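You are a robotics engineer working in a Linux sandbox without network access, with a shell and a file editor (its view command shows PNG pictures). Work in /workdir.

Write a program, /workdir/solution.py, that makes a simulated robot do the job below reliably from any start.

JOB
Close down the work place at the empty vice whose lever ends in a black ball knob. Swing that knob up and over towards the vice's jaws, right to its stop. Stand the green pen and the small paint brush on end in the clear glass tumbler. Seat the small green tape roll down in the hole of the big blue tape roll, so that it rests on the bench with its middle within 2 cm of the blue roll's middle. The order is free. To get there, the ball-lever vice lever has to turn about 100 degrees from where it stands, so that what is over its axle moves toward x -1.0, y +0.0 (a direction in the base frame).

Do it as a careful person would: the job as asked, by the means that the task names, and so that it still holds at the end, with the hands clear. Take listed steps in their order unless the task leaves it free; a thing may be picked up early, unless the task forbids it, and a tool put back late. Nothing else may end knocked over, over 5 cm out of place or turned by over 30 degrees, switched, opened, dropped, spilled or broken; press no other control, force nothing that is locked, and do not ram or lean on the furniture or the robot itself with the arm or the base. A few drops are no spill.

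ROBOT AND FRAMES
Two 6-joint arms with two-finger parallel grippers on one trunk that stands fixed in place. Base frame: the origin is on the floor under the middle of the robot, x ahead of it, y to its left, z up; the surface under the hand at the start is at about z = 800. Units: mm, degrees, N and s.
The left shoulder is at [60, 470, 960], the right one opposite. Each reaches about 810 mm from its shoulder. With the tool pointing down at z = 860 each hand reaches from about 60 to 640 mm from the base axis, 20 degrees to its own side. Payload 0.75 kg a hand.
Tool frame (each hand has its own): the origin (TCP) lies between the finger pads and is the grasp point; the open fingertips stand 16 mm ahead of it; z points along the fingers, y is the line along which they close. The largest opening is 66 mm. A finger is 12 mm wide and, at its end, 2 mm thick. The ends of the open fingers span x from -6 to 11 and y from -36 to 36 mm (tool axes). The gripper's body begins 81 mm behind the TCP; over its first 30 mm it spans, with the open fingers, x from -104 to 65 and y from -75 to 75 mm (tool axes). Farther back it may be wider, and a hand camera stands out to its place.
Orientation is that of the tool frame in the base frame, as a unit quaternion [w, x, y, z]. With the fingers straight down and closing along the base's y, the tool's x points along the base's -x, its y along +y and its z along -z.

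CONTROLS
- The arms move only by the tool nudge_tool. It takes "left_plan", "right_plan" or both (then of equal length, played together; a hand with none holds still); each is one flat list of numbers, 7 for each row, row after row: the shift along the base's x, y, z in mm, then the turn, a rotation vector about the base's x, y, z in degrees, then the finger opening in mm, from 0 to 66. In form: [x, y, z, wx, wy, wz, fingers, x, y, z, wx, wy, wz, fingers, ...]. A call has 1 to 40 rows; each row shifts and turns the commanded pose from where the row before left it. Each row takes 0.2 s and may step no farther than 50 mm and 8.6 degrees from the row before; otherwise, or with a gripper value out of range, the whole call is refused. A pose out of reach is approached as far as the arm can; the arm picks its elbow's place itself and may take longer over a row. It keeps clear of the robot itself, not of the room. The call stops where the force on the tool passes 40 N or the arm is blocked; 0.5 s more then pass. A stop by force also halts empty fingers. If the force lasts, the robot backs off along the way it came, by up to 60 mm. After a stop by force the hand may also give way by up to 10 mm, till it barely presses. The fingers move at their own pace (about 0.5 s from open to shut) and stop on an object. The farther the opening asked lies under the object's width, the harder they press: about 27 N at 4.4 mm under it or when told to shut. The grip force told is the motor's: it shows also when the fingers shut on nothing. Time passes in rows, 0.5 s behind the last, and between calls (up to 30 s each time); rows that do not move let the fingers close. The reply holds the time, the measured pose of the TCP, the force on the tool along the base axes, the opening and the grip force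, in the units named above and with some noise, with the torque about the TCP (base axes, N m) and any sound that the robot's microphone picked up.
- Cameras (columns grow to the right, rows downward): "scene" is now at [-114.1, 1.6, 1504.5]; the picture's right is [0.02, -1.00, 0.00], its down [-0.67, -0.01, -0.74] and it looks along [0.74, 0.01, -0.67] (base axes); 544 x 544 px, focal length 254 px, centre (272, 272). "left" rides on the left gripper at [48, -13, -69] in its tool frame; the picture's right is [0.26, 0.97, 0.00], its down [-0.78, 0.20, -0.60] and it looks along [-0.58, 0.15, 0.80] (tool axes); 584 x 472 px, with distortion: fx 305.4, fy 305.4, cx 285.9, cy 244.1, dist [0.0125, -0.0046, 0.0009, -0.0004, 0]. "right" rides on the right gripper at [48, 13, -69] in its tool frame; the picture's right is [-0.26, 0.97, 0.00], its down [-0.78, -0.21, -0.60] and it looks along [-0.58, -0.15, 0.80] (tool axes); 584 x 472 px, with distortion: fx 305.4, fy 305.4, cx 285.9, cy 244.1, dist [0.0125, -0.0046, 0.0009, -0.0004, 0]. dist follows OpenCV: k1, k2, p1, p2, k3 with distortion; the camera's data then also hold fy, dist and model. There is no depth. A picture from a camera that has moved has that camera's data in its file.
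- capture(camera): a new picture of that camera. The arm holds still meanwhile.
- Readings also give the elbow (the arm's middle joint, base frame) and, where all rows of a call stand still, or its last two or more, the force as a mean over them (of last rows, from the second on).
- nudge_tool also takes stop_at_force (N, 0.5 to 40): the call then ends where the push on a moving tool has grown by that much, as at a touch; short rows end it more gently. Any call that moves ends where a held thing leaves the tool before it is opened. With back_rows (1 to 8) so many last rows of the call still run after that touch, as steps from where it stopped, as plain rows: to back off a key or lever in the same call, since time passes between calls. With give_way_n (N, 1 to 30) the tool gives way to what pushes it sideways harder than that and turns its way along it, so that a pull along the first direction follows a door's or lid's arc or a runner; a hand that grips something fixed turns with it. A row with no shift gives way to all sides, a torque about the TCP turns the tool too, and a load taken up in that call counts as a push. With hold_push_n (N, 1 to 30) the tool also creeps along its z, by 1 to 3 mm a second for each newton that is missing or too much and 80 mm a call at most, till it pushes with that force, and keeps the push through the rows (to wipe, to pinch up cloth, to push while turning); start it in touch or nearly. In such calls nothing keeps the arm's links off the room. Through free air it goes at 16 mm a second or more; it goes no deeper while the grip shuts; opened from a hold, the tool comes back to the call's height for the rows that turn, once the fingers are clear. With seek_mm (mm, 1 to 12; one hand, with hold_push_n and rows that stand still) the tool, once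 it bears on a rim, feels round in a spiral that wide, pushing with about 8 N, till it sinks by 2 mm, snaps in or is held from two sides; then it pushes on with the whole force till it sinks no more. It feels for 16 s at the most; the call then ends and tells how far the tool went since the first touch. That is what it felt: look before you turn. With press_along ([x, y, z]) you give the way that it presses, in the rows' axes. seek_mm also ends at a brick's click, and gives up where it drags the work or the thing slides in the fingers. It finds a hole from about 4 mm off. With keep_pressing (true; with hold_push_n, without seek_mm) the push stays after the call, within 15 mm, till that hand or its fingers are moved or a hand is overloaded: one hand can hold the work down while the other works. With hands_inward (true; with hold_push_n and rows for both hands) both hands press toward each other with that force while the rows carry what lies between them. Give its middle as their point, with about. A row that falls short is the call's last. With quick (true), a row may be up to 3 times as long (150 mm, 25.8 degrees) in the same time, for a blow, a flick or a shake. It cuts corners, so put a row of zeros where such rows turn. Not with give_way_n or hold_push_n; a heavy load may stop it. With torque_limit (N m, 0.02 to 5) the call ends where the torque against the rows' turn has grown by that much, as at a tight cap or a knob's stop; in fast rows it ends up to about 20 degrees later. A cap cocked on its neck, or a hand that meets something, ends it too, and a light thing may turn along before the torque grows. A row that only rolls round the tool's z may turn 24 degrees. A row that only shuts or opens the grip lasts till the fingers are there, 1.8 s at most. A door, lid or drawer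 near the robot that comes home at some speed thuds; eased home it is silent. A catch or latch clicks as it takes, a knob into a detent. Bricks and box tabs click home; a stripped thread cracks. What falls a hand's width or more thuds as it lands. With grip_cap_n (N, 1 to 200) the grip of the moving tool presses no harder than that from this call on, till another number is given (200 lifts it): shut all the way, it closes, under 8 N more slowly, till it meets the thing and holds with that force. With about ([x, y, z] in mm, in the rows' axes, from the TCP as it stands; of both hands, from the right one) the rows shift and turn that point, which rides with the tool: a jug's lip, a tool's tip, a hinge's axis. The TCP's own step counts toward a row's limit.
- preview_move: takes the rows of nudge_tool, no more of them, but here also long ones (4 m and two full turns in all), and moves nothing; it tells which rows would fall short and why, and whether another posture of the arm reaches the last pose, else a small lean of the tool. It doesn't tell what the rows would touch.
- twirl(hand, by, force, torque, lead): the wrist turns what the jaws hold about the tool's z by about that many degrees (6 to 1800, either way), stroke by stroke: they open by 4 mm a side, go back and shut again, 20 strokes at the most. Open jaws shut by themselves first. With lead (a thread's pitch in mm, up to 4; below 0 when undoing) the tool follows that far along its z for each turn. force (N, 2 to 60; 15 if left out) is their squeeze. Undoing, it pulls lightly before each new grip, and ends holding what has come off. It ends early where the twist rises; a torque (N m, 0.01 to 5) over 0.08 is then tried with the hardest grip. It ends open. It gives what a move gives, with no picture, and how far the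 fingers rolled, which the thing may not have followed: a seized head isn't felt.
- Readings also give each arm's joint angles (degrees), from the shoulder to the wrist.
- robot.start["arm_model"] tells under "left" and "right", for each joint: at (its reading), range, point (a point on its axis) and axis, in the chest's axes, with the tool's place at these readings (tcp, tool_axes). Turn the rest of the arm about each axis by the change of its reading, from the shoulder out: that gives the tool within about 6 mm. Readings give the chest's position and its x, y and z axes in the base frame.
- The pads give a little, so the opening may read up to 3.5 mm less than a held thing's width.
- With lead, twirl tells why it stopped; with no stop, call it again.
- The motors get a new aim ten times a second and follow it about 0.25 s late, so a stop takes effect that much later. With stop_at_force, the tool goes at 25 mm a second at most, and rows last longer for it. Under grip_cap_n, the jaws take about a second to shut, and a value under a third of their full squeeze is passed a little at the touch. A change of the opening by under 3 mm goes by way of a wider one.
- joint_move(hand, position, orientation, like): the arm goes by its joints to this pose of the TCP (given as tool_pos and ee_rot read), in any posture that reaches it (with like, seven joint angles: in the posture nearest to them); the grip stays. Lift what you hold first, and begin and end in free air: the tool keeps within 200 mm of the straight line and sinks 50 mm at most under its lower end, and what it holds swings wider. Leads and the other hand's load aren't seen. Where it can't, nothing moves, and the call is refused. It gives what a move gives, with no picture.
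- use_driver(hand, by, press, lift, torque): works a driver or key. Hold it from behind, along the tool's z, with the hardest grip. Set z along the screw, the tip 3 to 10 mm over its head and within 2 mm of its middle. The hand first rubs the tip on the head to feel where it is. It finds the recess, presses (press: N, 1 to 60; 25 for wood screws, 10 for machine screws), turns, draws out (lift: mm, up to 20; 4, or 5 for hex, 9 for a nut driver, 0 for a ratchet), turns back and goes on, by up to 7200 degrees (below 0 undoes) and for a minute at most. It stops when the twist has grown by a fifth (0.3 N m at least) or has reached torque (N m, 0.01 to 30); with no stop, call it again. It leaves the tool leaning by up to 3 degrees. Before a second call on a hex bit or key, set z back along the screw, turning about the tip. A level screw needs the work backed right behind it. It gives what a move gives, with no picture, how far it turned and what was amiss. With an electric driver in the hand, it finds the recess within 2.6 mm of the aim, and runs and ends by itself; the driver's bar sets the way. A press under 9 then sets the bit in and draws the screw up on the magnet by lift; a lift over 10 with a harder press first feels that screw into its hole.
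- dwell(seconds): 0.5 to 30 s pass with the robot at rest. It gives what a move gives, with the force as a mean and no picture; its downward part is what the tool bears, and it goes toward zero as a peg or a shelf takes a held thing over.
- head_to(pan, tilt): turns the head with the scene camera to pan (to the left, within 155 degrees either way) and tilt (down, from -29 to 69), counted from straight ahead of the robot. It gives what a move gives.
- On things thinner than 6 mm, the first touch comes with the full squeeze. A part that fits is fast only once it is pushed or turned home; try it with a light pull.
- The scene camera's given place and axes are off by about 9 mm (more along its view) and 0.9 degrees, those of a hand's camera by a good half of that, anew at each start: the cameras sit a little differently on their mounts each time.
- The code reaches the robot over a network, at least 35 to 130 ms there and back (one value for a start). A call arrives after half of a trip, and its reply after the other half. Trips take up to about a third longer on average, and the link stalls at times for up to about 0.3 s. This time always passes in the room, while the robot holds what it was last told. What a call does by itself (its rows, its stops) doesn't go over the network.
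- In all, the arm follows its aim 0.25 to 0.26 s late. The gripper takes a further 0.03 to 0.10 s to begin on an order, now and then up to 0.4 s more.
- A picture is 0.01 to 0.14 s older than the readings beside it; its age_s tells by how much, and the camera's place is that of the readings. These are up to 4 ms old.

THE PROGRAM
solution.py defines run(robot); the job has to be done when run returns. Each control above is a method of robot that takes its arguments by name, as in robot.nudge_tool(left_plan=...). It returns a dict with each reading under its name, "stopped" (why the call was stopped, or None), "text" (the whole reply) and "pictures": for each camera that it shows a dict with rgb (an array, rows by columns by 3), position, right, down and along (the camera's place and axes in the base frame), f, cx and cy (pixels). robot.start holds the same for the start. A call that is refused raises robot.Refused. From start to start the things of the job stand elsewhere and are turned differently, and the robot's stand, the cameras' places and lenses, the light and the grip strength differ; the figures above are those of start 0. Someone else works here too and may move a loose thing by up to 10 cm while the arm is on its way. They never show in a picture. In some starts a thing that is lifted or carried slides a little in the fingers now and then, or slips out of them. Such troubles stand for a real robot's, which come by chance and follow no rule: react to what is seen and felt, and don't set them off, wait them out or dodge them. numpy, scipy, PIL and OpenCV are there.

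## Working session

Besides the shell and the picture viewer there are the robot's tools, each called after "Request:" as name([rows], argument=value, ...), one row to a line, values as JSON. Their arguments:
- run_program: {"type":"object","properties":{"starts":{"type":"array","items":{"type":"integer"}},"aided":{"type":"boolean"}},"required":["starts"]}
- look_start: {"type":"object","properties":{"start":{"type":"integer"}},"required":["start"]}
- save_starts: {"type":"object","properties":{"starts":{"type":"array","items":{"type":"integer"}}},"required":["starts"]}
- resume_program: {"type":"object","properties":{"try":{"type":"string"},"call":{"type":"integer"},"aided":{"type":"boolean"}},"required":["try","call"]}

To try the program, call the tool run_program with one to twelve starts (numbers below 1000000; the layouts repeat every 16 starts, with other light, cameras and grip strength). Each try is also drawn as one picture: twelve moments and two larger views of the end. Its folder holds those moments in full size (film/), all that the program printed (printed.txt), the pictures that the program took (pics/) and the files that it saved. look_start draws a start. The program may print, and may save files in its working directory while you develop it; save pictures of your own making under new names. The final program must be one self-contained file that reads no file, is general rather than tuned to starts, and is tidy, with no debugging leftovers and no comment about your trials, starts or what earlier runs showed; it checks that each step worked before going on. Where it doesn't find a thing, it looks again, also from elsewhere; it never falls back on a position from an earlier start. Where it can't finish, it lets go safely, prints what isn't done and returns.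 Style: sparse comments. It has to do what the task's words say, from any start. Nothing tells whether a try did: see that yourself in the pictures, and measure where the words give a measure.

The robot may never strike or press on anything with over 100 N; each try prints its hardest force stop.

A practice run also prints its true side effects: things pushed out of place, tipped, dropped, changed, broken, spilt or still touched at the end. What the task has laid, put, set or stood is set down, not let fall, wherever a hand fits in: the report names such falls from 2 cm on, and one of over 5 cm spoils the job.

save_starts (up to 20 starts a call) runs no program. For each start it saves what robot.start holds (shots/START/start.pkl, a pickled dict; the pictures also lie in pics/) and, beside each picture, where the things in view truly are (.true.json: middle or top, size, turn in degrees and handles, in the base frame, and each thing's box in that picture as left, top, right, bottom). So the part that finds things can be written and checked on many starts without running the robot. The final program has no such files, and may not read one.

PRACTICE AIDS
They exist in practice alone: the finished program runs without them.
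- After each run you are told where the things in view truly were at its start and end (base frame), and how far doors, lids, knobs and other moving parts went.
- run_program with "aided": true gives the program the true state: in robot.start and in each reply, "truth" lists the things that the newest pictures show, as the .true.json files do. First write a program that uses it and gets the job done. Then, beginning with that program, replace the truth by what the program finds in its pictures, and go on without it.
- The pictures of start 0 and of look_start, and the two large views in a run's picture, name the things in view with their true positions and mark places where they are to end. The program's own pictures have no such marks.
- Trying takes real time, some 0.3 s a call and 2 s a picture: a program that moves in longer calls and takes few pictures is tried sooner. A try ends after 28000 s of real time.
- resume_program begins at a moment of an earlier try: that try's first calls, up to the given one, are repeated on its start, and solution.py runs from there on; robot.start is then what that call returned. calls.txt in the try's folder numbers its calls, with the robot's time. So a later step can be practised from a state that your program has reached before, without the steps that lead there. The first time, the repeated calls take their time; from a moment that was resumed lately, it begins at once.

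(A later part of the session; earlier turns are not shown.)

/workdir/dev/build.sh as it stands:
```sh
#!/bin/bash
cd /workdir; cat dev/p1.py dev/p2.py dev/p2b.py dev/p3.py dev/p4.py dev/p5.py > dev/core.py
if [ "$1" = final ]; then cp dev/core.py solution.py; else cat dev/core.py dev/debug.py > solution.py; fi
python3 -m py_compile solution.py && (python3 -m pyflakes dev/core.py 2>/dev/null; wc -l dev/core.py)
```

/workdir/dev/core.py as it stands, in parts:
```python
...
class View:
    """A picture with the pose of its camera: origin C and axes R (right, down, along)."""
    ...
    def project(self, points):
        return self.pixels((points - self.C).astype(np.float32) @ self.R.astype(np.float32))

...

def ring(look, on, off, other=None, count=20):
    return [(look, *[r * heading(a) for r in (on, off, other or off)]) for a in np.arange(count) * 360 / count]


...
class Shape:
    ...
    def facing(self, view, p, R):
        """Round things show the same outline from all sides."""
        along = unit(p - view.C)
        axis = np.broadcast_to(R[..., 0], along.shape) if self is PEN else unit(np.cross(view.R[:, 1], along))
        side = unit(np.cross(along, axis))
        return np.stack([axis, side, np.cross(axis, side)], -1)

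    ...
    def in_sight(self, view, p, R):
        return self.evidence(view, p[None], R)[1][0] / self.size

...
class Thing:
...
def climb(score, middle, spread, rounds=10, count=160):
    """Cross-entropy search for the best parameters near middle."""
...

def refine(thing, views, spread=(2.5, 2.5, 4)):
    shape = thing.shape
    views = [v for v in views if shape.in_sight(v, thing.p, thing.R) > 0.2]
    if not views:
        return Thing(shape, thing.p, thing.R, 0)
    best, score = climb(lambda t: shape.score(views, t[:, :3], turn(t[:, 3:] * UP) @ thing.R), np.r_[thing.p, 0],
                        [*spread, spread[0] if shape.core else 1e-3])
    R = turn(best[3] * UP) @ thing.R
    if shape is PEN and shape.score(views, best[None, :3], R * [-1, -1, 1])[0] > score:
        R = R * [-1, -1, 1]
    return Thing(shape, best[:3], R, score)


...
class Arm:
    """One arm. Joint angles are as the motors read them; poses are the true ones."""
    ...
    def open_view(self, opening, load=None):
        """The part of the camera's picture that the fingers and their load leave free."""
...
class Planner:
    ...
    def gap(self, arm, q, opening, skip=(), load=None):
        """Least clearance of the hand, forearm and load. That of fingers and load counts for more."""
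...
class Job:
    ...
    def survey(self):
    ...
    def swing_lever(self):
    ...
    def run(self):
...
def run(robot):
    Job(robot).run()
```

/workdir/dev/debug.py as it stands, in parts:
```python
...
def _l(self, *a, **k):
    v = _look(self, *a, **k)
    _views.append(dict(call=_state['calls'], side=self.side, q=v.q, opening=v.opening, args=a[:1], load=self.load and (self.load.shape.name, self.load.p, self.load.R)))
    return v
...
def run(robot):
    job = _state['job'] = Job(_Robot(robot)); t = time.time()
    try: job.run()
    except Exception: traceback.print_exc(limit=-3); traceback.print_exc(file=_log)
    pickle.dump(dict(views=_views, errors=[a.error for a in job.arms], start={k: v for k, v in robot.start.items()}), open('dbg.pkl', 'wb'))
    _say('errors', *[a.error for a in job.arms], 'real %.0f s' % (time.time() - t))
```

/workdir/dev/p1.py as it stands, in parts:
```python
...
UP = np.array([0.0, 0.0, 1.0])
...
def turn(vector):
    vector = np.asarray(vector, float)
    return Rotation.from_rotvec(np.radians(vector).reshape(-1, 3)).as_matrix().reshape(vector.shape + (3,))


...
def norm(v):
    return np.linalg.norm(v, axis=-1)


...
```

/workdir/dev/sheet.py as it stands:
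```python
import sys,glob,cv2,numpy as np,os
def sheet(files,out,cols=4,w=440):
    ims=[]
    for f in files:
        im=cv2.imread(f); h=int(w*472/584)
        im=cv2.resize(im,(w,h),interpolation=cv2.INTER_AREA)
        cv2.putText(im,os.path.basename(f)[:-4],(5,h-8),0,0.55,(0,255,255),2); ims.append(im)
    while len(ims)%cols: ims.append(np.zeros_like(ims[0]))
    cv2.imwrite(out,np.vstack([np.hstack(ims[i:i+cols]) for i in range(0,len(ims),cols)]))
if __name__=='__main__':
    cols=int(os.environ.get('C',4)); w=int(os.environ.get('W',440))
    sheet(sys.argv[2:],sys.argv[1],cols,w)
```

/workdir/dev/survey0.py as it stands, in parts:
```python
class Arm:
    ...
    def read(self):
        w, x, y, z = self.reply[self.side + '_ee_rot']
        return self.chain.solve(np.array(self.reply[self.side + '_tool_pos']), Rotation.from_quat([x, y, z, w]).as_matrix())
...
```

```bash
cd /workdir && cat dev/p5.py
```

```text
# ---------------------------------------------------------------- the job

# Left hand poses over the bench, mirrored for the right one: x, y, z, yaw, pitch.
SURVEY = [(270, 470, 1070, 0, 0), (270, 340, 1060, 0, -10), (270, 210, 1060, -10, 0), (270, 80, 1060, -25, 5),
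          (330, -10, 1080, -50, 30), (400, 110, 1060, -20, 5), (380, 180, 1070, -110, 0), (410, 250, 1060, 0, 0),
          (360, 250, 1060, 70, 0), (410, 380, 1070, 10, -5), (400, 500, 1070, -10, 0), (330, 400, 1080, -50, 25)]
LOOSE = (GREEN_ROLL, BLUE_ROLL, TUMBLER, BRUSH, PEN)


class Job:
    def __init__(self, robot):
        self.robot = robot
        self.arms = [Arm(robot, 'left'), Arm(robot, 'right')]
        self.things, self.handled = {}, {}
        self.plan = self.close_views = self.taken_at = self.foot = None

    # Getting about and looking.

    def home(self, arm):
        return arm.chain.solve(np.array([260.0, 480 * arm.sign, 1150]), DOWN)

    def travel(self, arm, q):
        for other in self.arms:
            if other is not arm and np.abs(other.q - self.home(other)).max() > 5:
                other.follow(self.plan.route(other, self.home(other)) if self.plan else self.home(other))
        arm.follow(self.plan.route(arm, q) if self.plan else q)

    def overview(self):
        return View(self.robot.capture(camera='scene')['pictures']['scene'])

    def sweep(self, arms):
        views = []
        for arm in arms:
            for x, y, z, yaw, pitch in SURVEY:
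                q = arm.chain.solve(np.array([x, y * arm.sign, z], float), attitude(yaw * arm.sign, pitch))
                if not self.plan or self.plan.gap(arm, q, OPEN, load=arm.load) > 15:
                    self.travel(arm, q)
                    views.append(arm.look(past=arm.load))
        return views

    def spot(self, shape, views):
        """Looks for a thing all over the bench. A weak match serves as a place to look at from close by."""
        thing = search(shape, views, *(((620, -420), (860, 420)) if shape is BALL else ((200, -700), (580, 700))))
        if thing.score > 0.6 * shape.enough:
            self.things[shape] = thing

    def survey(self):
        for arm in self.arms:
            arm.jump(self.home(arm))
        self.robot.head_to(pan=0, tilt=45)
        self.scene = self.overview()
        views = [self.scene] + self.sweep(self.arms)
        for arm in self.arms:
            arm.sight_fingers([v for v in views if v.arm is arm])
        features = match_features(views)
        calibrate(views, self.arms, features, (0.08, 0.05, 0.025, 0.012, 0.008))
        for shape in LOOSE:
            self.spot(shape, views)
        anchors = [anchor(thing, views) for thing in self.things.values()]
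        calibrate(views, self.arms, features, (0.012, 0.008), [a for a in anchors if len(a[1]) > 1])
        for shape, thing in self.things.items():
            self.things[shape] = refine(Thing(shape, np.r_[thing.p[:2], shape.z], thing.R), views)
        self.spot(BALL, views)
        self.plan = Planner(Room(views, self.things))

    def known(self, shape):
        if shape not in self.things:
            self.spot(shape, self.sweep([arm for arm in self.arms if arm.load] or self.arms))
        if shape not in self.things:
            raise Trouble(f'the {shape.name} is not to be seen')
        return self.things[shape]

    def photograph(self, arm, thing, count=3, distance=180, near=None):
        views, todo = [], self.plan.viewpoints(arm, thing, count, near, distance)
        while todo:
            self.travel(arm, todo.pop(int(np.abs(todo - arm.q).max(1).argmin())))
            views.append(arm.look(distance, arm.load))
        return views

    def inspect(self, arm, shape, near=None):
        """Measures a thing from close by, and looks around for it if it is not where it was."""
        for _ in range(3):
            last = self.known(shape)
            views = self.photograph(arm, last, near=near)
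            thing = search(shape, views, last.p[:2] - 20, last.p[:2] + 20, last.p[2])
            if thing.sure and shape.score(views[-1:], thing.p[None], thing.R)[0] > 0.6 * shape.enough:
                self.things[shape], self.close_views = thing, views
                return thing
            views = self.photograph(arm, last, 3, 290)
            self.things[shape] = search(shape, views, last.p[:2] - 170, last.p[:2] + 170, last.p[2])
            if self.things[shape].score < 0.6 * shape.enough:
                del self.things[shape]
        raise Trouble(f'the {shape.name} is not where it seemed to be')

    def confirm(self, arm, thing, distance):
        """The thing as one picture from here shows it, at its known height; unchanged if too little of it shows."""
        view = arm.look(distance, arm.load)
        if thing.shape.in_sight(view, thing.p, thing.R) < 0.15:
            return thing
        seen = refine(thing, [view], (2, 2, 1e-3))
        if seen.score < 0.5 * thing.shape.enough or norm(seen.p - thing.p) > 8:
            raise Trouble(f'the {thing.shape.name} has moved')
        return seen

    # Taking and putting.

    def holds(self, arm):
        return bool(arm.load) and 0.45 * arm.load.shape.width < arm.opening < 1.3 * arm.load.shape.width + 2

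    def check_load(self, arm):
        """Makes sure that the load is in the fingers, and measures how it sits there."""
        load = arm.load
        if not self.holds(arm):
            raise Trouble(f'the {load.shape.name} is not in the hand')
        view, (p, R), pad = arm.look(100), arm.pose(), 11 * UP
        pivots = np.array([[0, 1, 0], np.cross([0, 1, 0], load.R[:, 0]) if load.shape.holds else [1, 0, 0]])

        def seat(t):
            spin = turn(t[:, 3:] @ pivots)
            return apply(spin, load.p - pad) + pad + t[:, :3], spin @ load.R

        def score(t):
            where, axes = seat(t)
            return load.shape.score([view], p + where @ R.T, R @ axes) - 0.004 * np.square(t / [4, 0.5, 2, 5, 2]).sum(1)

        best, value = climb(score, np.zeros(5), [4, 1, 2, 6, 2], 12)
        where, axes = seat(best[None])
        if value > 0.7 * load.shape.enough:
            arm.load = Thing(load.shape, where[0], axes[0], value)
        return Thing(load.shape, where[0], axes[0], value)

    def pick(self, shape, goal):
        arm, p, R, _ = self.plan.picking(self.arms, self.known(shape), self.known(goal))
        arm.grip = OPEN
        thing = self.inspect(arm, shape, arm.solve(p, R))
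        arm, p, R, self.foot = self.plan.picking([arm], thing, self.known(goal))
        arm.grip = shape.width + SPREAD[shape]
        self.travel(arm, arm.solve(p + HOVER * UP, R))
        arm.settle(p + HOVER * UP, R, 2)
        seen = self.confirm(arm, thing, 135)
        swivel = turn(turn_of(seen.R @ thing.R.T) * (seen.R[:, 0] @ thing.R[:, 0] > 0))
        p, R, thing = seen.p + swivel @ (p - thing.p), swivel @ R, Thing(shape, seen.p, swivel @ thing.R)
        arm.glide(p + 7 * UP, R)
        arm.settle(p + 7 * UP, R)
        arm.glide(p, R)
        if arm.settle(p, R, 0.8, 2) > 5:
            raise Trouble(f'the fingers did not get down to the {shape.name}')
        self.taken_at = arm.pose()
        arm.squeeze(0)
        arm.load = in_hand(thing, *self.taken_at)
        del self.things[shape]
        arm.glide(p + HOVER * UP, R)
        self.check_load(arm)
        return arm

    def let_go(self, arm, wider):
        self.things[arm.load.shape] = arm.carried()
        arm.grip, arm.load = arm.load.shape.width + wider, None
        arm.squeeze(arm.grip)

    def place(self, arm, goal):
        _, p, R = self.plan.placing(arm, arm.load, self.foot, self.known(goal))
        rise = RISE[goal] * UP
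        near = arm.solve(p + rise, R)
        target = self.inspect(arm, goal, near if np.isfinite(near).all() else None)
        cost, p, R = self.plan.placing(arm, arm.load, self.foot, target)
        if not np.isfinite(cost):
            raise Trouble(f'no way to reach the {goal.name}')
        rest = p + R @ arm.load.p, R @ arm.load.R
        self.travel(arm, arm.solve(p + rise, R))
        self.check_load(arm)
        R = rest[1] @ arm.load.R.T
        p = rest[0] - R @ arm.load.p
        arm.settle(p + rise, R, 2)
        if goal is BLUE_ROLL:
            p = p + self.confirm(arm, target, 135).p - target.p
        arm.glide(p + 20 * UP, R)
        arm.settle(p + 20 * UP, R)
        arm.glide(p, R, 8)
        arm.settle(p, R, 1.5, 1)
        if goal is TUMBLER:
            self.confirm(arm, target, 100)
        self.let_go(arm, 4 if goal is BLUE_ROLL else 14)
        arm.glide(arm.pose()[0] + (rise if goal is BLUE_ROLL else -55 * R[:, 2]))
        return arm

    def is_put(self, arm, shape, goal):
        """Looks at the goal from close by: is the thing in it?"""
        arm.grip = OPEN
        target = self.inspect(arm, goal)
        if goal is BLUE_ROLL:
            thing = search(shape, self.close_views, target.p[:2] - 25, target.p[:2] + 25, target.p[2] - 6)
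            done = thing.sure and norm((thing.p - target.p)[:2]) < 12 and thing.p[2] < target.p[2] - 2
        else:
            thing = search_tumbler(shape, self.close_views, target)
            done = thing.score > 0.7 * shape.enough
        if done or thing.sure:
            self.things[shape] = thing
        return done

    def put(self, shape, goal):
        arm = next((arm for arm in self.arms if arm.load), None)
        if not arm and shape in self.handled and self.is_put(self.handled[shape], shape, goal):
            return
        arm = self.handled[shape] = arm or self.pick(shape, goal)
        self.place(arm, goal)
        if not self.is_put(arm, shape, goal):
            raise Trouble(f'the {shape.name} is not in the {goal.name}')

    # The lever.

    def lever_angle(self, knob):
        x, _, z = knob - self.plan.room.axle
        return np.degrees(np.arctan2(z, x))

    def swing_lever(self):
        room = self.plan.room
        self.known(BALL)
        arm = min(self.arms, key=lambda arm: self.plan.swing(arm, LEVER_OPEN)[0])
        knob = self.inspect(arm, BALL)
        room.axle = knob.p - LEVER * lever_line(LEVER_OPEN)
        start, stop = self.lever_angle(knob.p), LEVER_OPEN + LEVER_SWING
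        cost, axes = self.plan.swing(arm, start)
        if not np.isfinite(cost):
            raise Trouble('no way to reach the knob')

        def hold(angle):
            return room.axle + LEVER * lever_line(angle) - KNOB_DEPTH * axes(angle)[:, 2], axes(angle)

        p, R = hold(start)
        arm.grip = OPEN
        self.travel(arm, arm.solve(p - 50 * R[:, 2], R))
        arm.settle(p - 50 * R[:, 2], R, 2)
        arm.look(130)
        arm.glide(p, R)
        arm.settle(p, R, 1.5)
        arm.squeeze(0)
        for first, last in zip(np.linspace(start, stop - 4, 5), np.linspace(start, stop - 4, 5)[1:]):
            arm.follow([arm.solve(*hold(angle)) for angle in np.linspace(first, last, 6)[1:]], 12, False)
        for angle in stop + np.arange(-2, 7, 2):
            arm.follow(arm.solve(*hold(angle)), 6, False)
        self.things[BALL] = Thing(BALL, arm.pose()[0])
        arm.squeeze(0)
        arm.squeeze(OPEN)
        p, R = arm.pose()
        arm.glide(p - 60 * R[:, 2])
        knob = self.inspect(arm, BALL)
        if self.lever_angle(knob.p) < stop - 4:
            raise Trouble('the lever is not at its stop')

    # Keeping on.

    def recover(self):
        """Lifts the hands out of where they got stuck, and forgets a load that is gone."""
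        for arm in self.arms:
            if arm.load and not self.holds(arm):
                lost, arm.load = arm.carried(), None
                self.things[lost.shape] = Thing(lost.shape, np.r_[lost.p[:2], lost.shape.z], turn(bearing(lost.R[:, 0]) * UP))
            if not arm.load and arm.grip == 0:
                arm.squeeze(arm.opening + 20)
            p, R = arm.pose()
            ways = [p + rise * UP for rise in (RISE[TUMBLER], 70, 40)] if p[2] < BENCH + 170 else []
            for way in ways + [p - 50 * R[:, 2]] * (self.plan.gap(arm, arm.q, arm.opening) < 10):
                if np.isfinite(arm.strain(arm.straight(way))).all():
                    arm.glide(way, learn=False)
                    break

    def attempt(self, step, *things):
        for _ in range(2):
            try:
                step(*things)
                return True
            except Trouble as trouble:
                print(trouble)
                self.recover()
        return False

    def run(self):
        self.survey()
        for shape, goal in ((GREEN_ROLL, BLUE_ROLL), (BRUSH, TUMBLER), (PEN, TUMBLER)):
            self.attempt(self.put, shape, goal)
        self.attempt(self.swing_lever)
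        for arm in self.arms:
            self.travel(arm, self.home(arm))


def run(robot):
    Job(robot).run()
```

```bash
cd /workdir && sed -i 's/opening=v.opening/opening=self.opening/' dev/debug.py && dev/build.sh
```

```text
1251 dev/core.py
```

Request:
run_program(starts=[3,5], aided=true)

```text
start 3: the program ran to its end; ended at 116 s after 62 calls; force stops 0; side effects: none; picture: runs/010_start3/film.png
truly, at the start (base frame, mm): ball-lever vice lever middle [620.0, 113.0, 924.0], turned to 100.0 degrees (shut 0.0, open 100.0); green pen middle [419.0, -120.0, 804.0], turned 29.0 degrees; tumbler middle [294.0, -99.0, 846.0], turned 12.0 degrees; paint brush middle [271.0, -269.0, 806.0], turned 73.0 degrees; insulating tape middle [254.0, 438.0, 809.0], turned -168.0 degrees; ball-lever vice jaw middle [433.0, 113.0, 879.0], slid to -12.0 (shut -14.0, open 2.0); masking tape middle [261.0, 236.0, 812.0], turned 180.0 degrees; insulation slip middle [394.0, 165.0, 800.0], turned 170.0 degrees; wound stator middle [478.0, 408.0, 898.0], turned -179.0 degrees; wound stator middle [522.0, 409.0, 935.0], turned 91.0 degrees; wound stator middle [434.0, 409.0, 861.0], turned 179.0 degrees; wound stator middle [566.0, 408.0, 972.0], turned -90.0 degrees; wound stator middle [390.0, 408.0, 824.0], turned -89.0 degrees; wound stator middle [522.0, 409.0, 861.0], turned 178.0 degrees; wound stator middle [566.0, 407.0, 898.0], turned 90.0 degrees; wound stator middle [478.0, 407.0, 824.0], turned 179.0 degrees
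truly, at the end (base frame, mm): ball-lever vice lever middle [620.0, 113.0, 924.0], turned to 100.0 degrees (shut 0.0, open 100.0); green pen middle [419.0, -120.0, 804.0], turned 29.0 degrees; tumbler middle [294.0, -99.0, 846.0], turned 12.0 degrees; paint brush middle [271.0, -269.0, 806.0], turned 73.0 degrees; insulating tape middle [257.0, 531.0, 809.0], turned -162.0 degrees; wound stator middle [390.0, 408.0, 824.0], turned -89.0 degrees; wound stator middle [383.0, 500.0, 824.0], turned -90.0 degrees; wound stator middle [434.0, 409.0, 861.0], turned 179.0 degrees; wound stator middle [427.0, 499.0, 861.0], turned -91.0 degrees; masking tape middle [261.0, 236.0, 812.0], turned 180.0 degrees; wound stator middle [478.0, 408.0, 898.0], turned -179.0 degrees; wound stator middle [478.0, 407.0, 824.0], turned 179.0 degrees; wound stator middle [471.0, 500.0, 898.0], turned -88.0 degrees; wound stator middle [514.0, 500.0, 861.0], turned -89.0 degrees; wound stator middle [522.0, 409.0, 861.0], turned 178.0 degrees; wound stator middle [514.0, 500.0, 935.0], turned 179.0 degrees
truly, parts that move: ball-lever vice lever turns from 0 (shut) to 100 (open) degrees: 100 at the start, 100 to 100 on the way, 100 at the end; ball-lever vice jaw slides from -14 (shut) to 2 (open) mm: -12 at the start, -12 to -12 on the way, -12 at the end
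the green roll has moved
Traceback (most recent call last):
  File "solution.py", line 1103, in pick
    seen = self.confirm(arm, thing, 135)
  File "solution.py", line 1271, in g
    try: r = f(*a, **k)
             ~^^^^^^^^^
  File "solution.py", line 1065, in confirm
    raise Trouble(f'the {thing.shape.name} has moved')
<run_path>.Trouble: the green roll has moved

During handling of the above exception, another exception occurred:

Traceback (most recent call last):
  File "solution.py", line 1238, in attempt
    self.recover()
    ~~~~~~~~~~~~^^
  File "solution.py", line 1271, in g
    try: r = f(*a, **k)
             ~^^^^^^^^^
  File "solution.py", line 1226, in recover
    for way in ways + [p - 50 * R[:, 2]] * (self.plan.gap(arm, arm.q, arm.opening) < 10):
                      ~~~~~~~~~~~~~~~~~~~^~~~~~~~~~~~~~~~~~~~~~~~~~~~~~~~~~~~~~~~~~~~~~~
TypeError: can't multiply sequence by non-int of type 'numpy.bool'

start 5: the program ran to its end; ended at 141 s after 77 calls; force stops 0; side effects: tape is still touched; picture: runs/010_start5/film.png
truly, at the start (base frame, mm): ball-lever vice lever middle [620.0, -87.0, 924.0], turned to 100.0 degrees (shut 0.0, open 100.0); green pen middle [401.0, -229.0, 804.0], turned -71.0 degrees; tumbler middle [278.0, -183.0, 846.0], turned 166.0 degrees; paint brush middle [331.0, -391.0, 806.0], turned 71.0 degrees; insulating tape middle [240.0, 210.0, 809.0], turned -142.0 degrees; bare core middle [511.0, 536.0, 908.0], turned -167.0 degrees; bare core middle [524.0, 439.0, 908.0], turned -104.0 degrees; ball-lever vice jaw middle [433.0, -87.0, 879.0], slid to -12.0 (shut -14.0, open 2.0); wound stator middle [514.0, 300.0, 935.0], turned 179.0 degrees; wound stator middle [471.0, 300.0, 898.0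], turned -88.0 degrees; bare core middle [511.0, 537.0, 877.0], turned -110.0 degrees; bare core middle [522.0, 438.0, 877.0], turned -170.0 degrees; wound stator middle [558.0, 300.0, 972.0], turned -92.0 degrees; wound stator middle [427.0, 299.0, 861.0], turned -91.0 degrees; slot tamper middle [387.0, 519.0, 802.0], turned -90.0 degrees; bare core middle [601.0, 520.0, 939.0], turned -115.0 degrees
truly, at the end (base frame, mm): ball-lever vice lever middle [620.0, -87.0, 924.0], turned to 100.0 degrees (shut 0.0, open 100.0); green pen middle [401.0, -229.0, 804.0], turned -71.0 degrees; tumbler middle [278.0, -183.0, 846.0], turned 166.0 degrees; paint brush middle [331.0, -391.0, 806.0], turned 71.0 degrees; insulating tape middle [412.0, 30.0, 856.0], turned -83.0 degrees; masking tape middle [413.0, 33.0, 812.0], turned -180.0 degrees; insulation slip middle [394.0, -35.0, 800.0], turned 170.0 degrees; ball-lever vice jaw middle [433.0, -87.0, 879.0], slid to -12.0 (shut -14.0, open 2.0); wound stator middle [434.0, 209.0, 861.0], turned 179.0 degrees; wound stator middle [478.0, 208.0, 898.0], turned -179.0 degrees; wound stator middle [390.0, 208.0, 824.0], turned -89.0 degrees; wound stator middle [478.0, 207.0, 824.0], turned 179.0 degrees; wound stator middle [522.0, 209.0, 861.0], turned 178.0 degrees; wound stator middle [566.0, 208.0, 824.0], turned 90.0 degrees; wound stator middle [566.0, 208.0, 972.0], turned -90.0 degrees; wound stator middle [427.0, 299.0, 861.0], turned -91.0 degrees
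truly, parts that move: ball-lever vice lever turns from 0 (shut) to 100 (open) degrees: 100 at the start, 100 to 100 on the way, 100 at the end; ball-lever vice jaw slides from -14 (shut) to 2 (open) mm: -12 at the start, -12 to -12 on the way, -12 at the end
the blue roll has moved
Traceback (most recent call last):
  File "solution.py", line 1139, in place
    p = p + self.confirm(arm, target, 135).p - target.p
            ~~~~~~~~~~~~^^^^^^^^^^^^^^^^^^
  File "solution.py", line 1271, in g
    try: r = f(*a, **k)
             ~^^^^^^^^^
  File "solution.py", line 1065, in confirm
    raise Trouble(f'the {thing.shape.name} has moved')
<run_path>.Trouble: the blue roll has moved

During handling of the above exception, another exception occurred:

Traceback (most recent call last):
  File "solution.py", line 1238, in attempt
    self.recover()
    ~~~~~~~~~~~~^^
  File "solution.py", line 1271, in g
    try: r = f(*a, **k)
             ~^^^^^^^^^
  File "solution.py", line 1226, in recover
    for way in ways + [p - 50 * R[:, 2]] * (self.plan.gap(arm, arm.q, arm.opening) < 10):
                      ~~~~~~~~~~~~~~~~~~~^~~~~~~~~~~~~~~~~~~~~~~~~~~~~~~~~~~~~~~~~~~~~~~
TypeError: can't multiply sequence by non-int of type 'numpy.bool'
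```

```bash
cd /workdir && awk '$1>=50' runs/010_start3/dbg.txt | cut -c1-150 | head -40; echo; awk '$1>=50' runs/010_start5/dbg.txt | cut -c1-150 | head -60; ls runs/010_start5/pics | tail -12
```

```text
 53 search  -> <green roll [246.9 442.3 817.1] ax[100   0   0] s0.86>
 53 search  -> <blue roll [256.7 239.9 823.1] ax[100   0   0] s0.82>
 53 search  -> <tumbler [295.  -95.5 891.7] ax[100   0   0] s0.57>
 53 search  -> <brush [ 265.9 -291.2  806.7] ax[28 96  0] s0.83>
 53 search  -> <pen [ 415.3 -116.9  802.3] ax[87 50  0] s0.92>
 53 search  -> <ball knob [ 733.1  123.6 1000.5] ax[100   0   0] s0.46>
 53 picking  -> (left [270.9 441.6 825.2] # 0.00)
 54   move r [ 265. -476. 1153.] err [-1.  -0.2  0.1] dq [ 1 -3  2 -2 -1  2] F [ 0 -1 -9] o 66.1 t 105.3
 55   move l [243. 408. 913.] err [ 0.7 -1.9  1.7] dq [ 1 -1 -4  2  2 -4] F [ 0 -2  7] o 66.1 t 109.6
 57   move l [198. 426. 912.] err [-0.1 -0.1 -0.5] dq [-2  0  1  2 -1 -2] F [10 -6  3] o 66.1 t 112.0
 59   move l [300. 426. 920.] err [ 0.1 -0.5  1.2] dq [ 1 -3  0  0  0  4] F [-10   2   0] o 66.1 t 114.3
 60 search  -> <green roll [245.6 439.5 819.9] ax[100   0   0] s0.97>
 60 inspect  -> <green roll [245.6 439.5 819.9] ax[100   0   0] s0.97>
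 60 picking  -> (left [269.4 439.5 826.4] # 0.00)
 61   TRUE insulating tape [257.0, 531.0, 810.0] 0 -162.0 [800.0, 819.0] None
 61   move l [268. 439. 866.] err [-1.  -0.6 -0.4] dq [ 2 -1  2  0 -1 -1] F [ 0 -2  8] o 29.0 t 116.3
 62   TRUE insulating tape [257.0, 531.0, 809.0] 0 -162.0 [800.0, 819.0] None
 62 confirm RAISED Trouble('the green roll has moved')
 62 pick RAISED Trouble('the green roll has moved')
 62 recover RAISED TypeError("can't multiply sequence by non-int of type 'numpy.bool'")
Traceback (most recent call last):
  File "solution.py", line 1234, in attempt
    step(*things)
    ~~~~^^^^^^^^^
  File "solution.py", line 1168, in put
    arm = self.handled[shape] = arm or self.pick(shape, goal)
                                       ~~~~~~~~~^^^^^^^^^^^^^
  File "solution.py", line 1271, in g
    try: r = f(*a, **k)
             ~^^^^^^^^^
  File "solution.py", line 1103, in pick
    seen = self.confirm(arm, thing, 135)
  File "solution.py", line 1271, in g
    try: r = f(*a, **k)
             ~^^^^^^^^^
  File "solution.py", line 1065, in confirm
    raise Trouble(f'the {thing.shape.name} has moved')
<run_path>.Trouble: the green roll has moved
During handling of the above exception, another exception occurred:
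Traceback (most recent call last):

 53 search  -> <green roll [243.  210.2 816.2] ax[100   0   0] s0.86>
 53 search  -> <blue roll [415.9  32.6 819.9] ax[100   0   0] s0.69>
 53 search  -> <tumbler [ 279.4 -183.9  890.4] ax[100   0   0] s0.53>
 53 search  -> <brush [ 322.7 -418.1  804.8] ax[33 94  0] s0.80>
 53 search  -> <pen [ 400.  -225.4  802.9] ax[ 32 -95   0] s0.89>
 53 search  -> <ball knob [ 735.6  -88.4 1004.6] ax[100   0   0] s0.46>
 53 picking  -> (left [266.2 209.8 824.9] # 0.00)
 54   move r [ 258. -484. 1151.] err [-1.   0.1 -0.6] dq [-1 -1  2  1  0  1] F [ 0  0 -9] o 66.0 t 109.8
 55   move l [296. 197. 923.] err [ 1.3  0.4 -0.9] dq [-3  1  0  3 -2 -4] F [2 1 7] o 66.0 t 113.9
 57   move l [192. 196. 920.] err [-0.6 -0.1 -0.1] dq [ 2 -1  1 -2 -1  4] F [  7 -13  -1] o 66.0 t 116.2
 59   move l [250. 169. 922.] err [-0.  -0.1  0.2] dq [-1 -2  2  2 -3 -3] F [-8 12 -2] o 66.0 t 118.2
 60 search  -> <green roll [242.7 208.6 820. ] ax[100   0   0] s0.97>
 60 inspect  -> <green roll [242.7 208.6 820. ] ax[100   0   0] s0.97>
 60 picking  -> (left [266.5 208.6 826.5] # 0.00)
 61   move l [268. 209. 866.] err [ 1.1  0.1 -0.6] dq [-1  2 -1  0  0  0] F [  9 -12  -4] o 29.0 t 120.6
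 62 confirm  -> <green roll [242.9 208.3 820. ] ax[100   0   0] s0.89>
 63   move l [267. 208. 833.] err [ 0.3  0.1 -0.3] dq [-1  2 -2  1  3 -3] F [ 2 -1  7] o 29.0 t 122.6
 64   move l [266. 208. 826.] err [-0.7 -0.5 -0.1] dq [ 2  0  0 -1  1  0] F [ 3 -1  7] o 29.0 t 124.0
 65   move l [267. 208. 826.] err [ 0.  -0.3 -0.4] dq [ 1  0  2 -1 -4 -1] F [ 4 -7 -7] o 29.0 t 125.5
 66   TRUE insulating tape [241.0, 211.0, 810.0] 0 -143.0 [800.0, 819.0] None
 66   squeeze (0,) o 13.2 gf 32.9 shift [0.3 0.1 0.1]
 67   TRUE insulating tape [242.0, 210.0, 851.0] 1 -142.0 [841.0, 860.0] None
 67   move l [267. 208. 867.] err [ 0.5 -0.5  0.4] dq [-1  2 -3  1  3  0] F [  0  -2 -10] o 13.2 t 129.2
 68 check_load  -> <green roll [  0.3 -23.7   6.1] ax[  0 100   1] s0.77>
 68 pick (green roll blue roll) -> left
 69   TRUE insulating tape [269.0, 57.0, 919.0] 29 -136.0 [889.0, 949.0] None
 69   move l [292.  66. 935.] err [ 0.2  0.9 -1.1] dq [-2  1  0  2  2 -6] F [-8 11  0] o 13.2 t 132.0
 71   TRUE insulating tape [330.0, 78.0, 952.0] 15 -153.0 [932.0, 972.0] None
 71   move l [355.  75. 969.] err [-0.4 -0.   1.1] dq [ 0  0 -2  0  4  8] F [-13  12  -5] o 13.2 t 134.3
 73   TRUE insulating tape [332.0, -16.0, 951.0] 14 -94.0 [930.0, 971.0] None
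 73   move l [348.   3. 967.] err [-0.9  0.8 -0.5] dq [-1 -3  5  3 -3 -3] F [-11  16  -3] o 13.2 t 137.5
 74   TRUE insulating tape [332.0, -16.0, 951.0] 14 -94.0 [931.0, 971.0] None
 74 search  -> <blue roll [415.5  31.9 826.2] ax[100   0   0] s0.80>
 74 inspect  -> <blue roll [415.5  31.9 826.2] ax[100   0   0] s0.80>
 75   TRUE insulating tape [412.0, 30.0, 856.0] 0 -83.0 [846.0, 865.0] None
 75   move l [428.  49. 873.] err [ 1.9 -0.3  1.2] dq [ 0  0 -2 -3 -2 -2] F [-19  18  -2] o 13.2 t 140.4
 76 check_load  -> <green roll [  0.6 -23.5   6.3] ax[  0 100   1] s0.77>
 77 confirm RAISED Trouble('the blue roll has moved')
 77 place RAISED Trouble('the blue roll has moved')
 77 recover RAISED TypeError("can't multiply sequence by non-int of type 'numpy.bool'")
Traceback (most recent call last):
  File "solution.py", line 1234, in attempt
    step(*things)
    ~~~~^^^^^^^^^
  File "solution.py", line 1169, in put
    self.place(arm, goal)
    ~~~~~~~~~~^^^^^^^^^^^
  File "solution.py", line 1271, in g
    try: r = f(*a, **k)
             ~^^^^^^^^^
  File "solution.py", line 1139, in place
    p = p + self.confirm(arm, target, 135).p - target.p
            ~~~~~~~~~~~~^^^^^^^^^^^^^^^^^^
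  File "solution.py", line 1271, in g
    try: r = f(*a, **k)
             ~^^^^^^^^^
  File "solution.py", line 1065, in confirm
    raise Trouble(f'the {thing.shape.name} has moved')
<run_path>.Trouble: the blue roll has moved
During handling of the above exception, another exception occurred:
083_left.json
083_left.png
085_left.json
085_left.png
087_left.json
087_left.png
090_left.json
090_left.png
092_left.json
092_left.png
093_left.json
093_left.png
```

```bash
cd /workdir && C=3 W=584 python3 dev/sheet.py dev/a.png runs/010_start5/pics/083_left.png runs/010_start5/pics/085_left.png runs/010_start5/pics/087_left.png runs/010_start5/pics/090_left.png runs/010_start5/pics/092_left.png runs/010_start5/pics/093_left.png
```

```text
(no output)
```

View /workdir/dev/a.png

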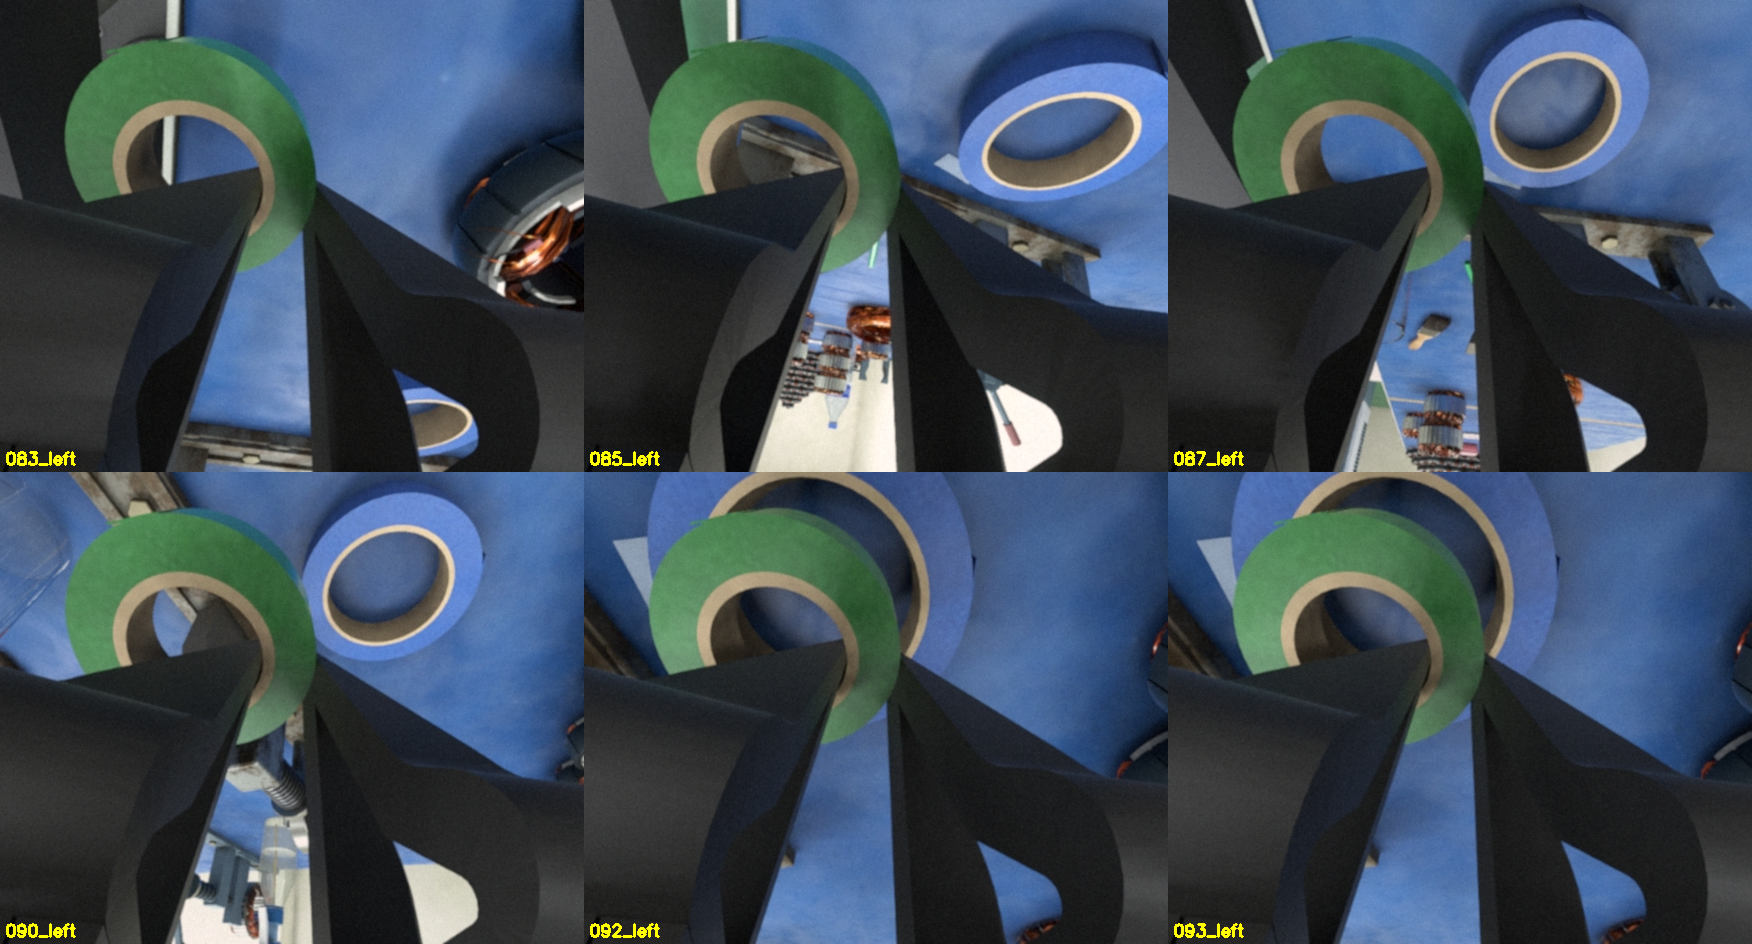

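```bash
cd /workdir && cat dev/off.py && ls runs/010_start5/pics | head -12 && head -c 900 runs/010_start5/pics/093_left.json
```

```text
import pickle,numpy as np,json,sys,time,os
import cv2
np.set_printoptions(precision=2,suppress=True,linewidth=200)
def truth(s):
    T={}
    for c in ['scene','left','right']:
        for t in json.load(open(f'shots/{s%16}/pics/000_{c}.true.json'))['things']: T.setdefault(t['name'],t)
    return T
def load(S,s):
    d=pickle.load(open(f'runs/006_start{s}/log.pkl','rb'))
    class R: start=d['start']
    arms={k:S.Arm(R,k) for k in ['left','right']}
    views=[S.View(d['log'][0]['pic'])]
    for e in d['log'][2:]:
        arms[e['side']].reply=e['read']; views.append(S.View(e['pic'],arms[e['side']]))
    for a in arms.values(): a.sight_fingers([v for v in views if v.arm is a])
    return views,list(arms.values())
def loadcal(S,s):
    views,arms=load(S,s)
    poses,errs,P,n=pickle.load(open(f'dev/cal{s}.pkl','rb'))
    for a,e in zip(arms,errs): a.error=e
    for v,(C,R) in zip(views,poses): v.C,v.R=C,R
    return views,arms
000_left.json
000_left.png
000_right.json
000_right.png
000_scene.json
000_scene.png
004_scene.json
004_scene.png
006_left.json
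006_left.png
008_left.json
008_left.png
{"position": [382.5, 70.7, 943.2], "right": [0.3042, 0.951, -0.0552], "down": [0.7932, -0.2209, 0.5676], "along": [0.5276, -0.2165, -0.8215], "f": 305.4, "cx": 285.9, "cy": 244.1, "fy": 305.4, "dist": [0.0125, -0.0046, 0.0009, -0.0004, 0], "model": "radial", "age_s": 0.045}
```

```bash
cd /workdir && cat > dev/rep.py <<'E'
import pickle,numpy as np,json,sys,glob,os,cv2
sys.path.insert(0,'dev')
import core as S
from PIL import Image
np.set_printoptions(precision=2,suppress=True,linewidth=200)
SH={s.name:s for s in (S.GREEN_ROLL,S.BLUE_ROLL,S.TUMBLER,S.PEN,S.BRUSH,S.BALL)}
class Run:
    def __init__(self,run):
        self.dir=glob.glob(f'runs/{run}*')[0] if not os.path.isdir(run) else run
        self.d=d=pickle.load(open(self.dir+'/dbg.pkl','rb'))
        class R: start=d['start']
        self.arms={k:S.Arm(R,k) for k in ['left','right']}
        for a,e in zip(self.arms.values(),d['errors']): a.error=e
        files=[f for f in sorted(glob.glob(self.dir+'/pics/*.png'),key=lambda f:int(os.path.basename(f).split('_')[0])) if 'scene' not in f and not os.path.basename(f).startswith('000')]
        self.info={v['call']:dict(v,file=f) for v,f in zip(d['views'],files)}
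    def view(self,call,distance=None):
        v=self.info[call]; pic=json.load(open(v['file'][:-4]+'.json')); pic['rgb']=np.array(Image.open(v['file']).convert('RGB'))
        arm=self.arms[v['side']]; view=S.View(pic,arm,distance or (v['args'][0] if v['args'] else 300))
        load=v['load'] and S.Thing(SH[v['load'][0]],*v['load'][1:])
        view.load=load; view.opening=v['opening']
        view.free=arm.open_view(v['opening'],load if v.get('past',True) else None)
        return view
def draw(view,things=(),scale=1,mask=True):
    im=view.rgb.astype(np.uint8).copy()
    if mask: im[~view.free]=im[~view.free]//2+np.uint8([60,0,0])
    im=cv2.resize(im,None,fx=scale,fy=scale)
    for t in things:
        R=t.shape.facing(view,t.p,t.R) if t.shape in (S.PEN,S.BALL) else t.R
        for look,cells in t.shape.cells.items():
            for k,c in enumerate([(255,255,0),(255,0,255)]):
                for u in view.project(t.p+cells[:,k]@R.T):
                    if np.abs(u).max()<3000: cv2.circle(im,tuple(int(x) for x in (u+.5)*scale),1,c,-1)
    return im
def save(ims,name='dev/a.png',cols=3):
    ims=list(ims)
    while len(ims)%cols and len(ims)>cols: ims.append(np.zeros_like(ims[0]))
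    Image.fromarray(np.vstack([np.hstack(ims[i:i+cols]) for i in range(0,len(ims),cols)])).save(name)
E
cat > dev/t6.py <<'E'
from rep import *
r=Run('010_start5'); v=r.view(77)
t=S.Thing(S.BLUE_ROLL,np.array([415.5,31.9,826.2]))
print(t.shape.in_sight(v,t.p,t.R)); s=S.refine(t,[v],(2,2,1e-3)); print(s.p,s.score)
save([draw(v,[t]),np.repeat((v.looks['tan']*255).astype(np.uint8)[...,None],3,2)])
E
python3 dev/t6.py
```

```text
0.15217391304347827
[415.5  31.9 826.2] 0
```

View /workdir/dev/a.png

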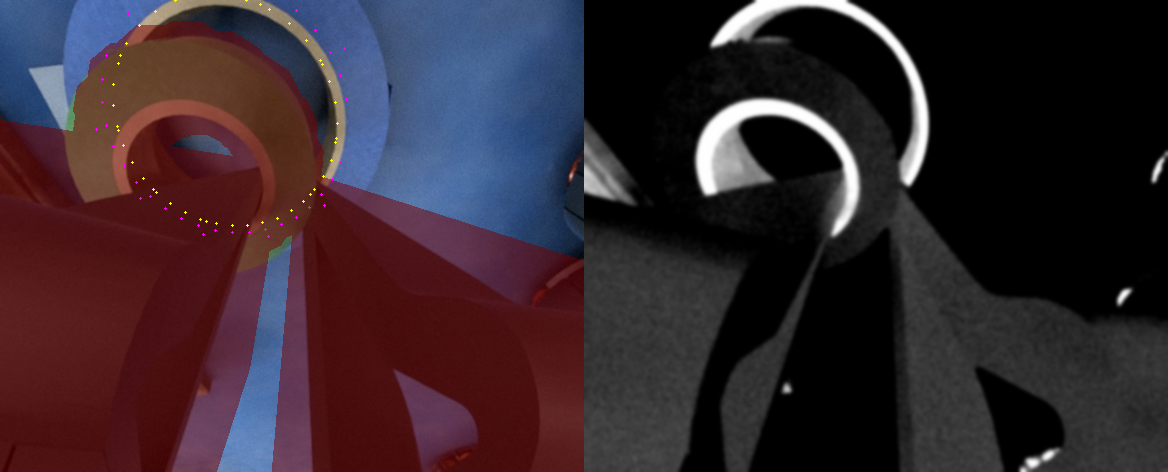

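```bash
cd /workdir && python3 - <<'E'
import re
def sub(f,a,b):
    s=open(f).read(); assert s.count(a)==1,(f,a,s.count(a)); open(f,'w').write(s.replace(a,b))
sub('dev/p2b.py','''def refine(thing, views, spread=(2.5, 2.5, 4)):
    shape = thing.shape
    views = [v for v in views if shape.in_sight(v, thing.p, thing.R) > 0.2]
    if not views:
        return Thing(shape, thing.p, thing.R, 0)
    best, score = climb(lambda t: shape.score(views, t[:, :3], turn(t[:, 3:] * UP) @ thing.R), np.r_[thing.p, 0],
                        [*spread, spread[0] if shape.core else 1e-3])
''','''def refine(thing, views, spread=(2.5, 2.5, 4), trust=0.0):
    """The best match near the thing; trust is what each square millimetre away from it costs."""
    shape = thing.shape
    views = [v for v in views if shape.in_sight(v, thing.p, thing.R) > GLIMPSE]
    if not views:
        return Thing(shape, thing.p, thing.R, 0)
    best, score = climb(lambda t: shape.score(views, t[:, :3], turn(t[:, 3:] * UP) @ thing.R) - trust * norm(t[:, :3] - thing.p) ** 2,
                        np.r_[thing.p, 0], [*spread, spread[0] if shape.core else 1e-3])
''')
sub('dev/p2b.py','''def ring(look''','''GLIMPSE = 0.1  # the least share of a template that must be in sight


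def ring(look''')
sub('dev/p5.py','''thing.R) < 0.15:
            return thing
        seen = refine(thing, [view], (2, 2, 1e-3))''','''thing.R) <= GLIMPSE:
            return thing
        seen = refine(thing, [view], (2, 2, 1e-3), 0.002)''')
sub('dev/p5.py','''[p - 50 * R[:, 2]] * (self.plan.gap(arm, arm.q, arm.opening) < 10):''','''[p - 50 * R[:, 2]] * int(self.plan.gap(arm, arm.q, arm.opening) < 10):''')
sub('dev/debug.py','''args=a[:1], load''','''args=a[:1], past=len(a) > 1 and a[1] is not None or k.get('past') is not None, load''')
s=open('dev/debug.py').read()
s=s.replace('''    try: job.run()
''','''    try: _ONLY(job) if _ONLY else job.run()
''').replace("def run(robot):","_ONLY = None\n#ONLY\ndef run(robot):")
s=s.replace("errors=[a.error for a in job.arms],","errors=[a.error for a in job.arms], height=job.plan and job.plan.room.height, things={s.name: (t.p, t.R) for s, t in job.things.items()},")
open('dev/debug.py','w').write(s)
E
cat > dev/build.sh <<'E'
#!/bin/bash
cd /workdir; cat dev/p1.py dev/p2.py dev/p2b.py dev/p3.py dev/p4.py dev/p5.py > dev/core.py
if [ "$1" = final ]; then cp dev/core.py solution.py; else cat dev/core.py dev/debug.py > solution.py; fi
if [ "$1" = lever ]; then sed -i 's/^#ONLY/_ONLY = lambda job: (job.survey(), job.swing_lever())/' solution.py; fi
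python3 -m py_compile solution.py && (python3 -m pyflakes dev/core.py 2>/dev/null; wc -l dev/core.py)
E
dev/build.sh lever
```

```text
1255 dev/core.py
```

Request:
run_program(starts=[3], aided=true)

```text
start 3: the program ran to its end; ended at 160 s after 85 calls; force stops 0; side effects: none; picture: runs/011_start3/film.png
truly, at the start (base frame, mm): ball-lever vice lever middle [620.0, 113.0, 924.0], turned to 100.0 degrees (shut 0.0, open 100.0); green pen middle [419.0, -120.0, 804.0], turned 29.0 degrees; tumbler middle [294.0, -99.0, 846.0], turned 12.0 degrees; paint brush middle [271.0, -269.0, 806.0], turned 73.0 degrees; insulating tape middle [254.0, 438.0, 809.0], turned -168.0 degrees; ball-lever vice jaw middle [433.0, 113.0, 879.0], slid to -12.0 (shut -14.0, open 2.0); masking tape middle [261.0, 236.0, 812.0], turned 180.0 degrees; insulation slip middle [394.0, 165.0, 800.0], turned 170.0 degrees; wound stator middle [478.0, 408.0, 898.0], turned -179.0 degrees; wound stator middle [522.0, 409.0, 935.0], turned 91.0 degrees; wound stator middle [434.0, 409.0, 861.0], turned 179.0 degrees; wound stator middle [566.0, 408.0, 972.0], turned -90.0 degrees; wound stator middle [390.0, 408.0, 824.0], turned -89.0 degrees; wound stator middle [522.0, 409.0, 861.0], turned 178.0 degrees; wound stator middle [566.0, 407.0, 898.0], turned 90.0 degrees; wound stator middle [478.0, 407.0, 824.0], turned 179.0 degrees
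truly, at the end (base frame, mm): ball-lever vice lever middle [526.0, 113.0, 925.0], turned to -6.0 degrees (shut 0.0, open 100.0); green pen middle [419.0, -120.0, 804.0], turned 29.0 degrees; tumbler middle [294.0, -99.0, 846.0], turned 12.0 degrees; paint brush middle [271.0, -269.0, 806.0], turned 73.0 degrees; insulating tape middle [254.0, 438.0, 809.0], turned -168.0 degrees; ball-lever vice jaw middle [420.0, 113.0, 879.0], slid to 0.7 (shut -14.0, open 2.0); insulation slip middle [394.0, 165.0, 800.0], turned 170.0 degrees; slotted stator middle [391.0, -610.0, 908.0], turned -117.0 degrees; insulation slip middle [509.0, -36.0, 800.0], turned 160.0 degrees; masking tape middle [261.0, 236.0, 812.0], turned 180.0 degrees; insulation slip middle [543.0, -139.0, 800.0], turned -160.0 degrees; slotted stator middle [395.0, -610.0, 836.0], turned -170.0 degrees; insulation slip middle [575.0, -208.0, 800.0], turned -120.0 degrees; wound stator middle [478.0, 408.0, 898.0], turned -179.0 degrees; wound stator middle [522.0, 409.0, 935.0], turned 91.0 degrees; wound stator middle [566.0, 408.0, 972.0], turned -90.0 degrees
truly, parts that move: ball-lever vice lever turns from 0 (shut) to 100 (open) degrees: 100 at the start, -6 to 100 on the way, -6 at the end; ball-lever vice jaw slides from -14 (shut) to 2 (open) mm: -12 at the start, -12 to 0.7 on the way, 0.7 at the end; spray trigger turns from 0 (shut) to 20 (open) degrees: -0 at the start, -0 to -0 on the way, -0 at the end
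```

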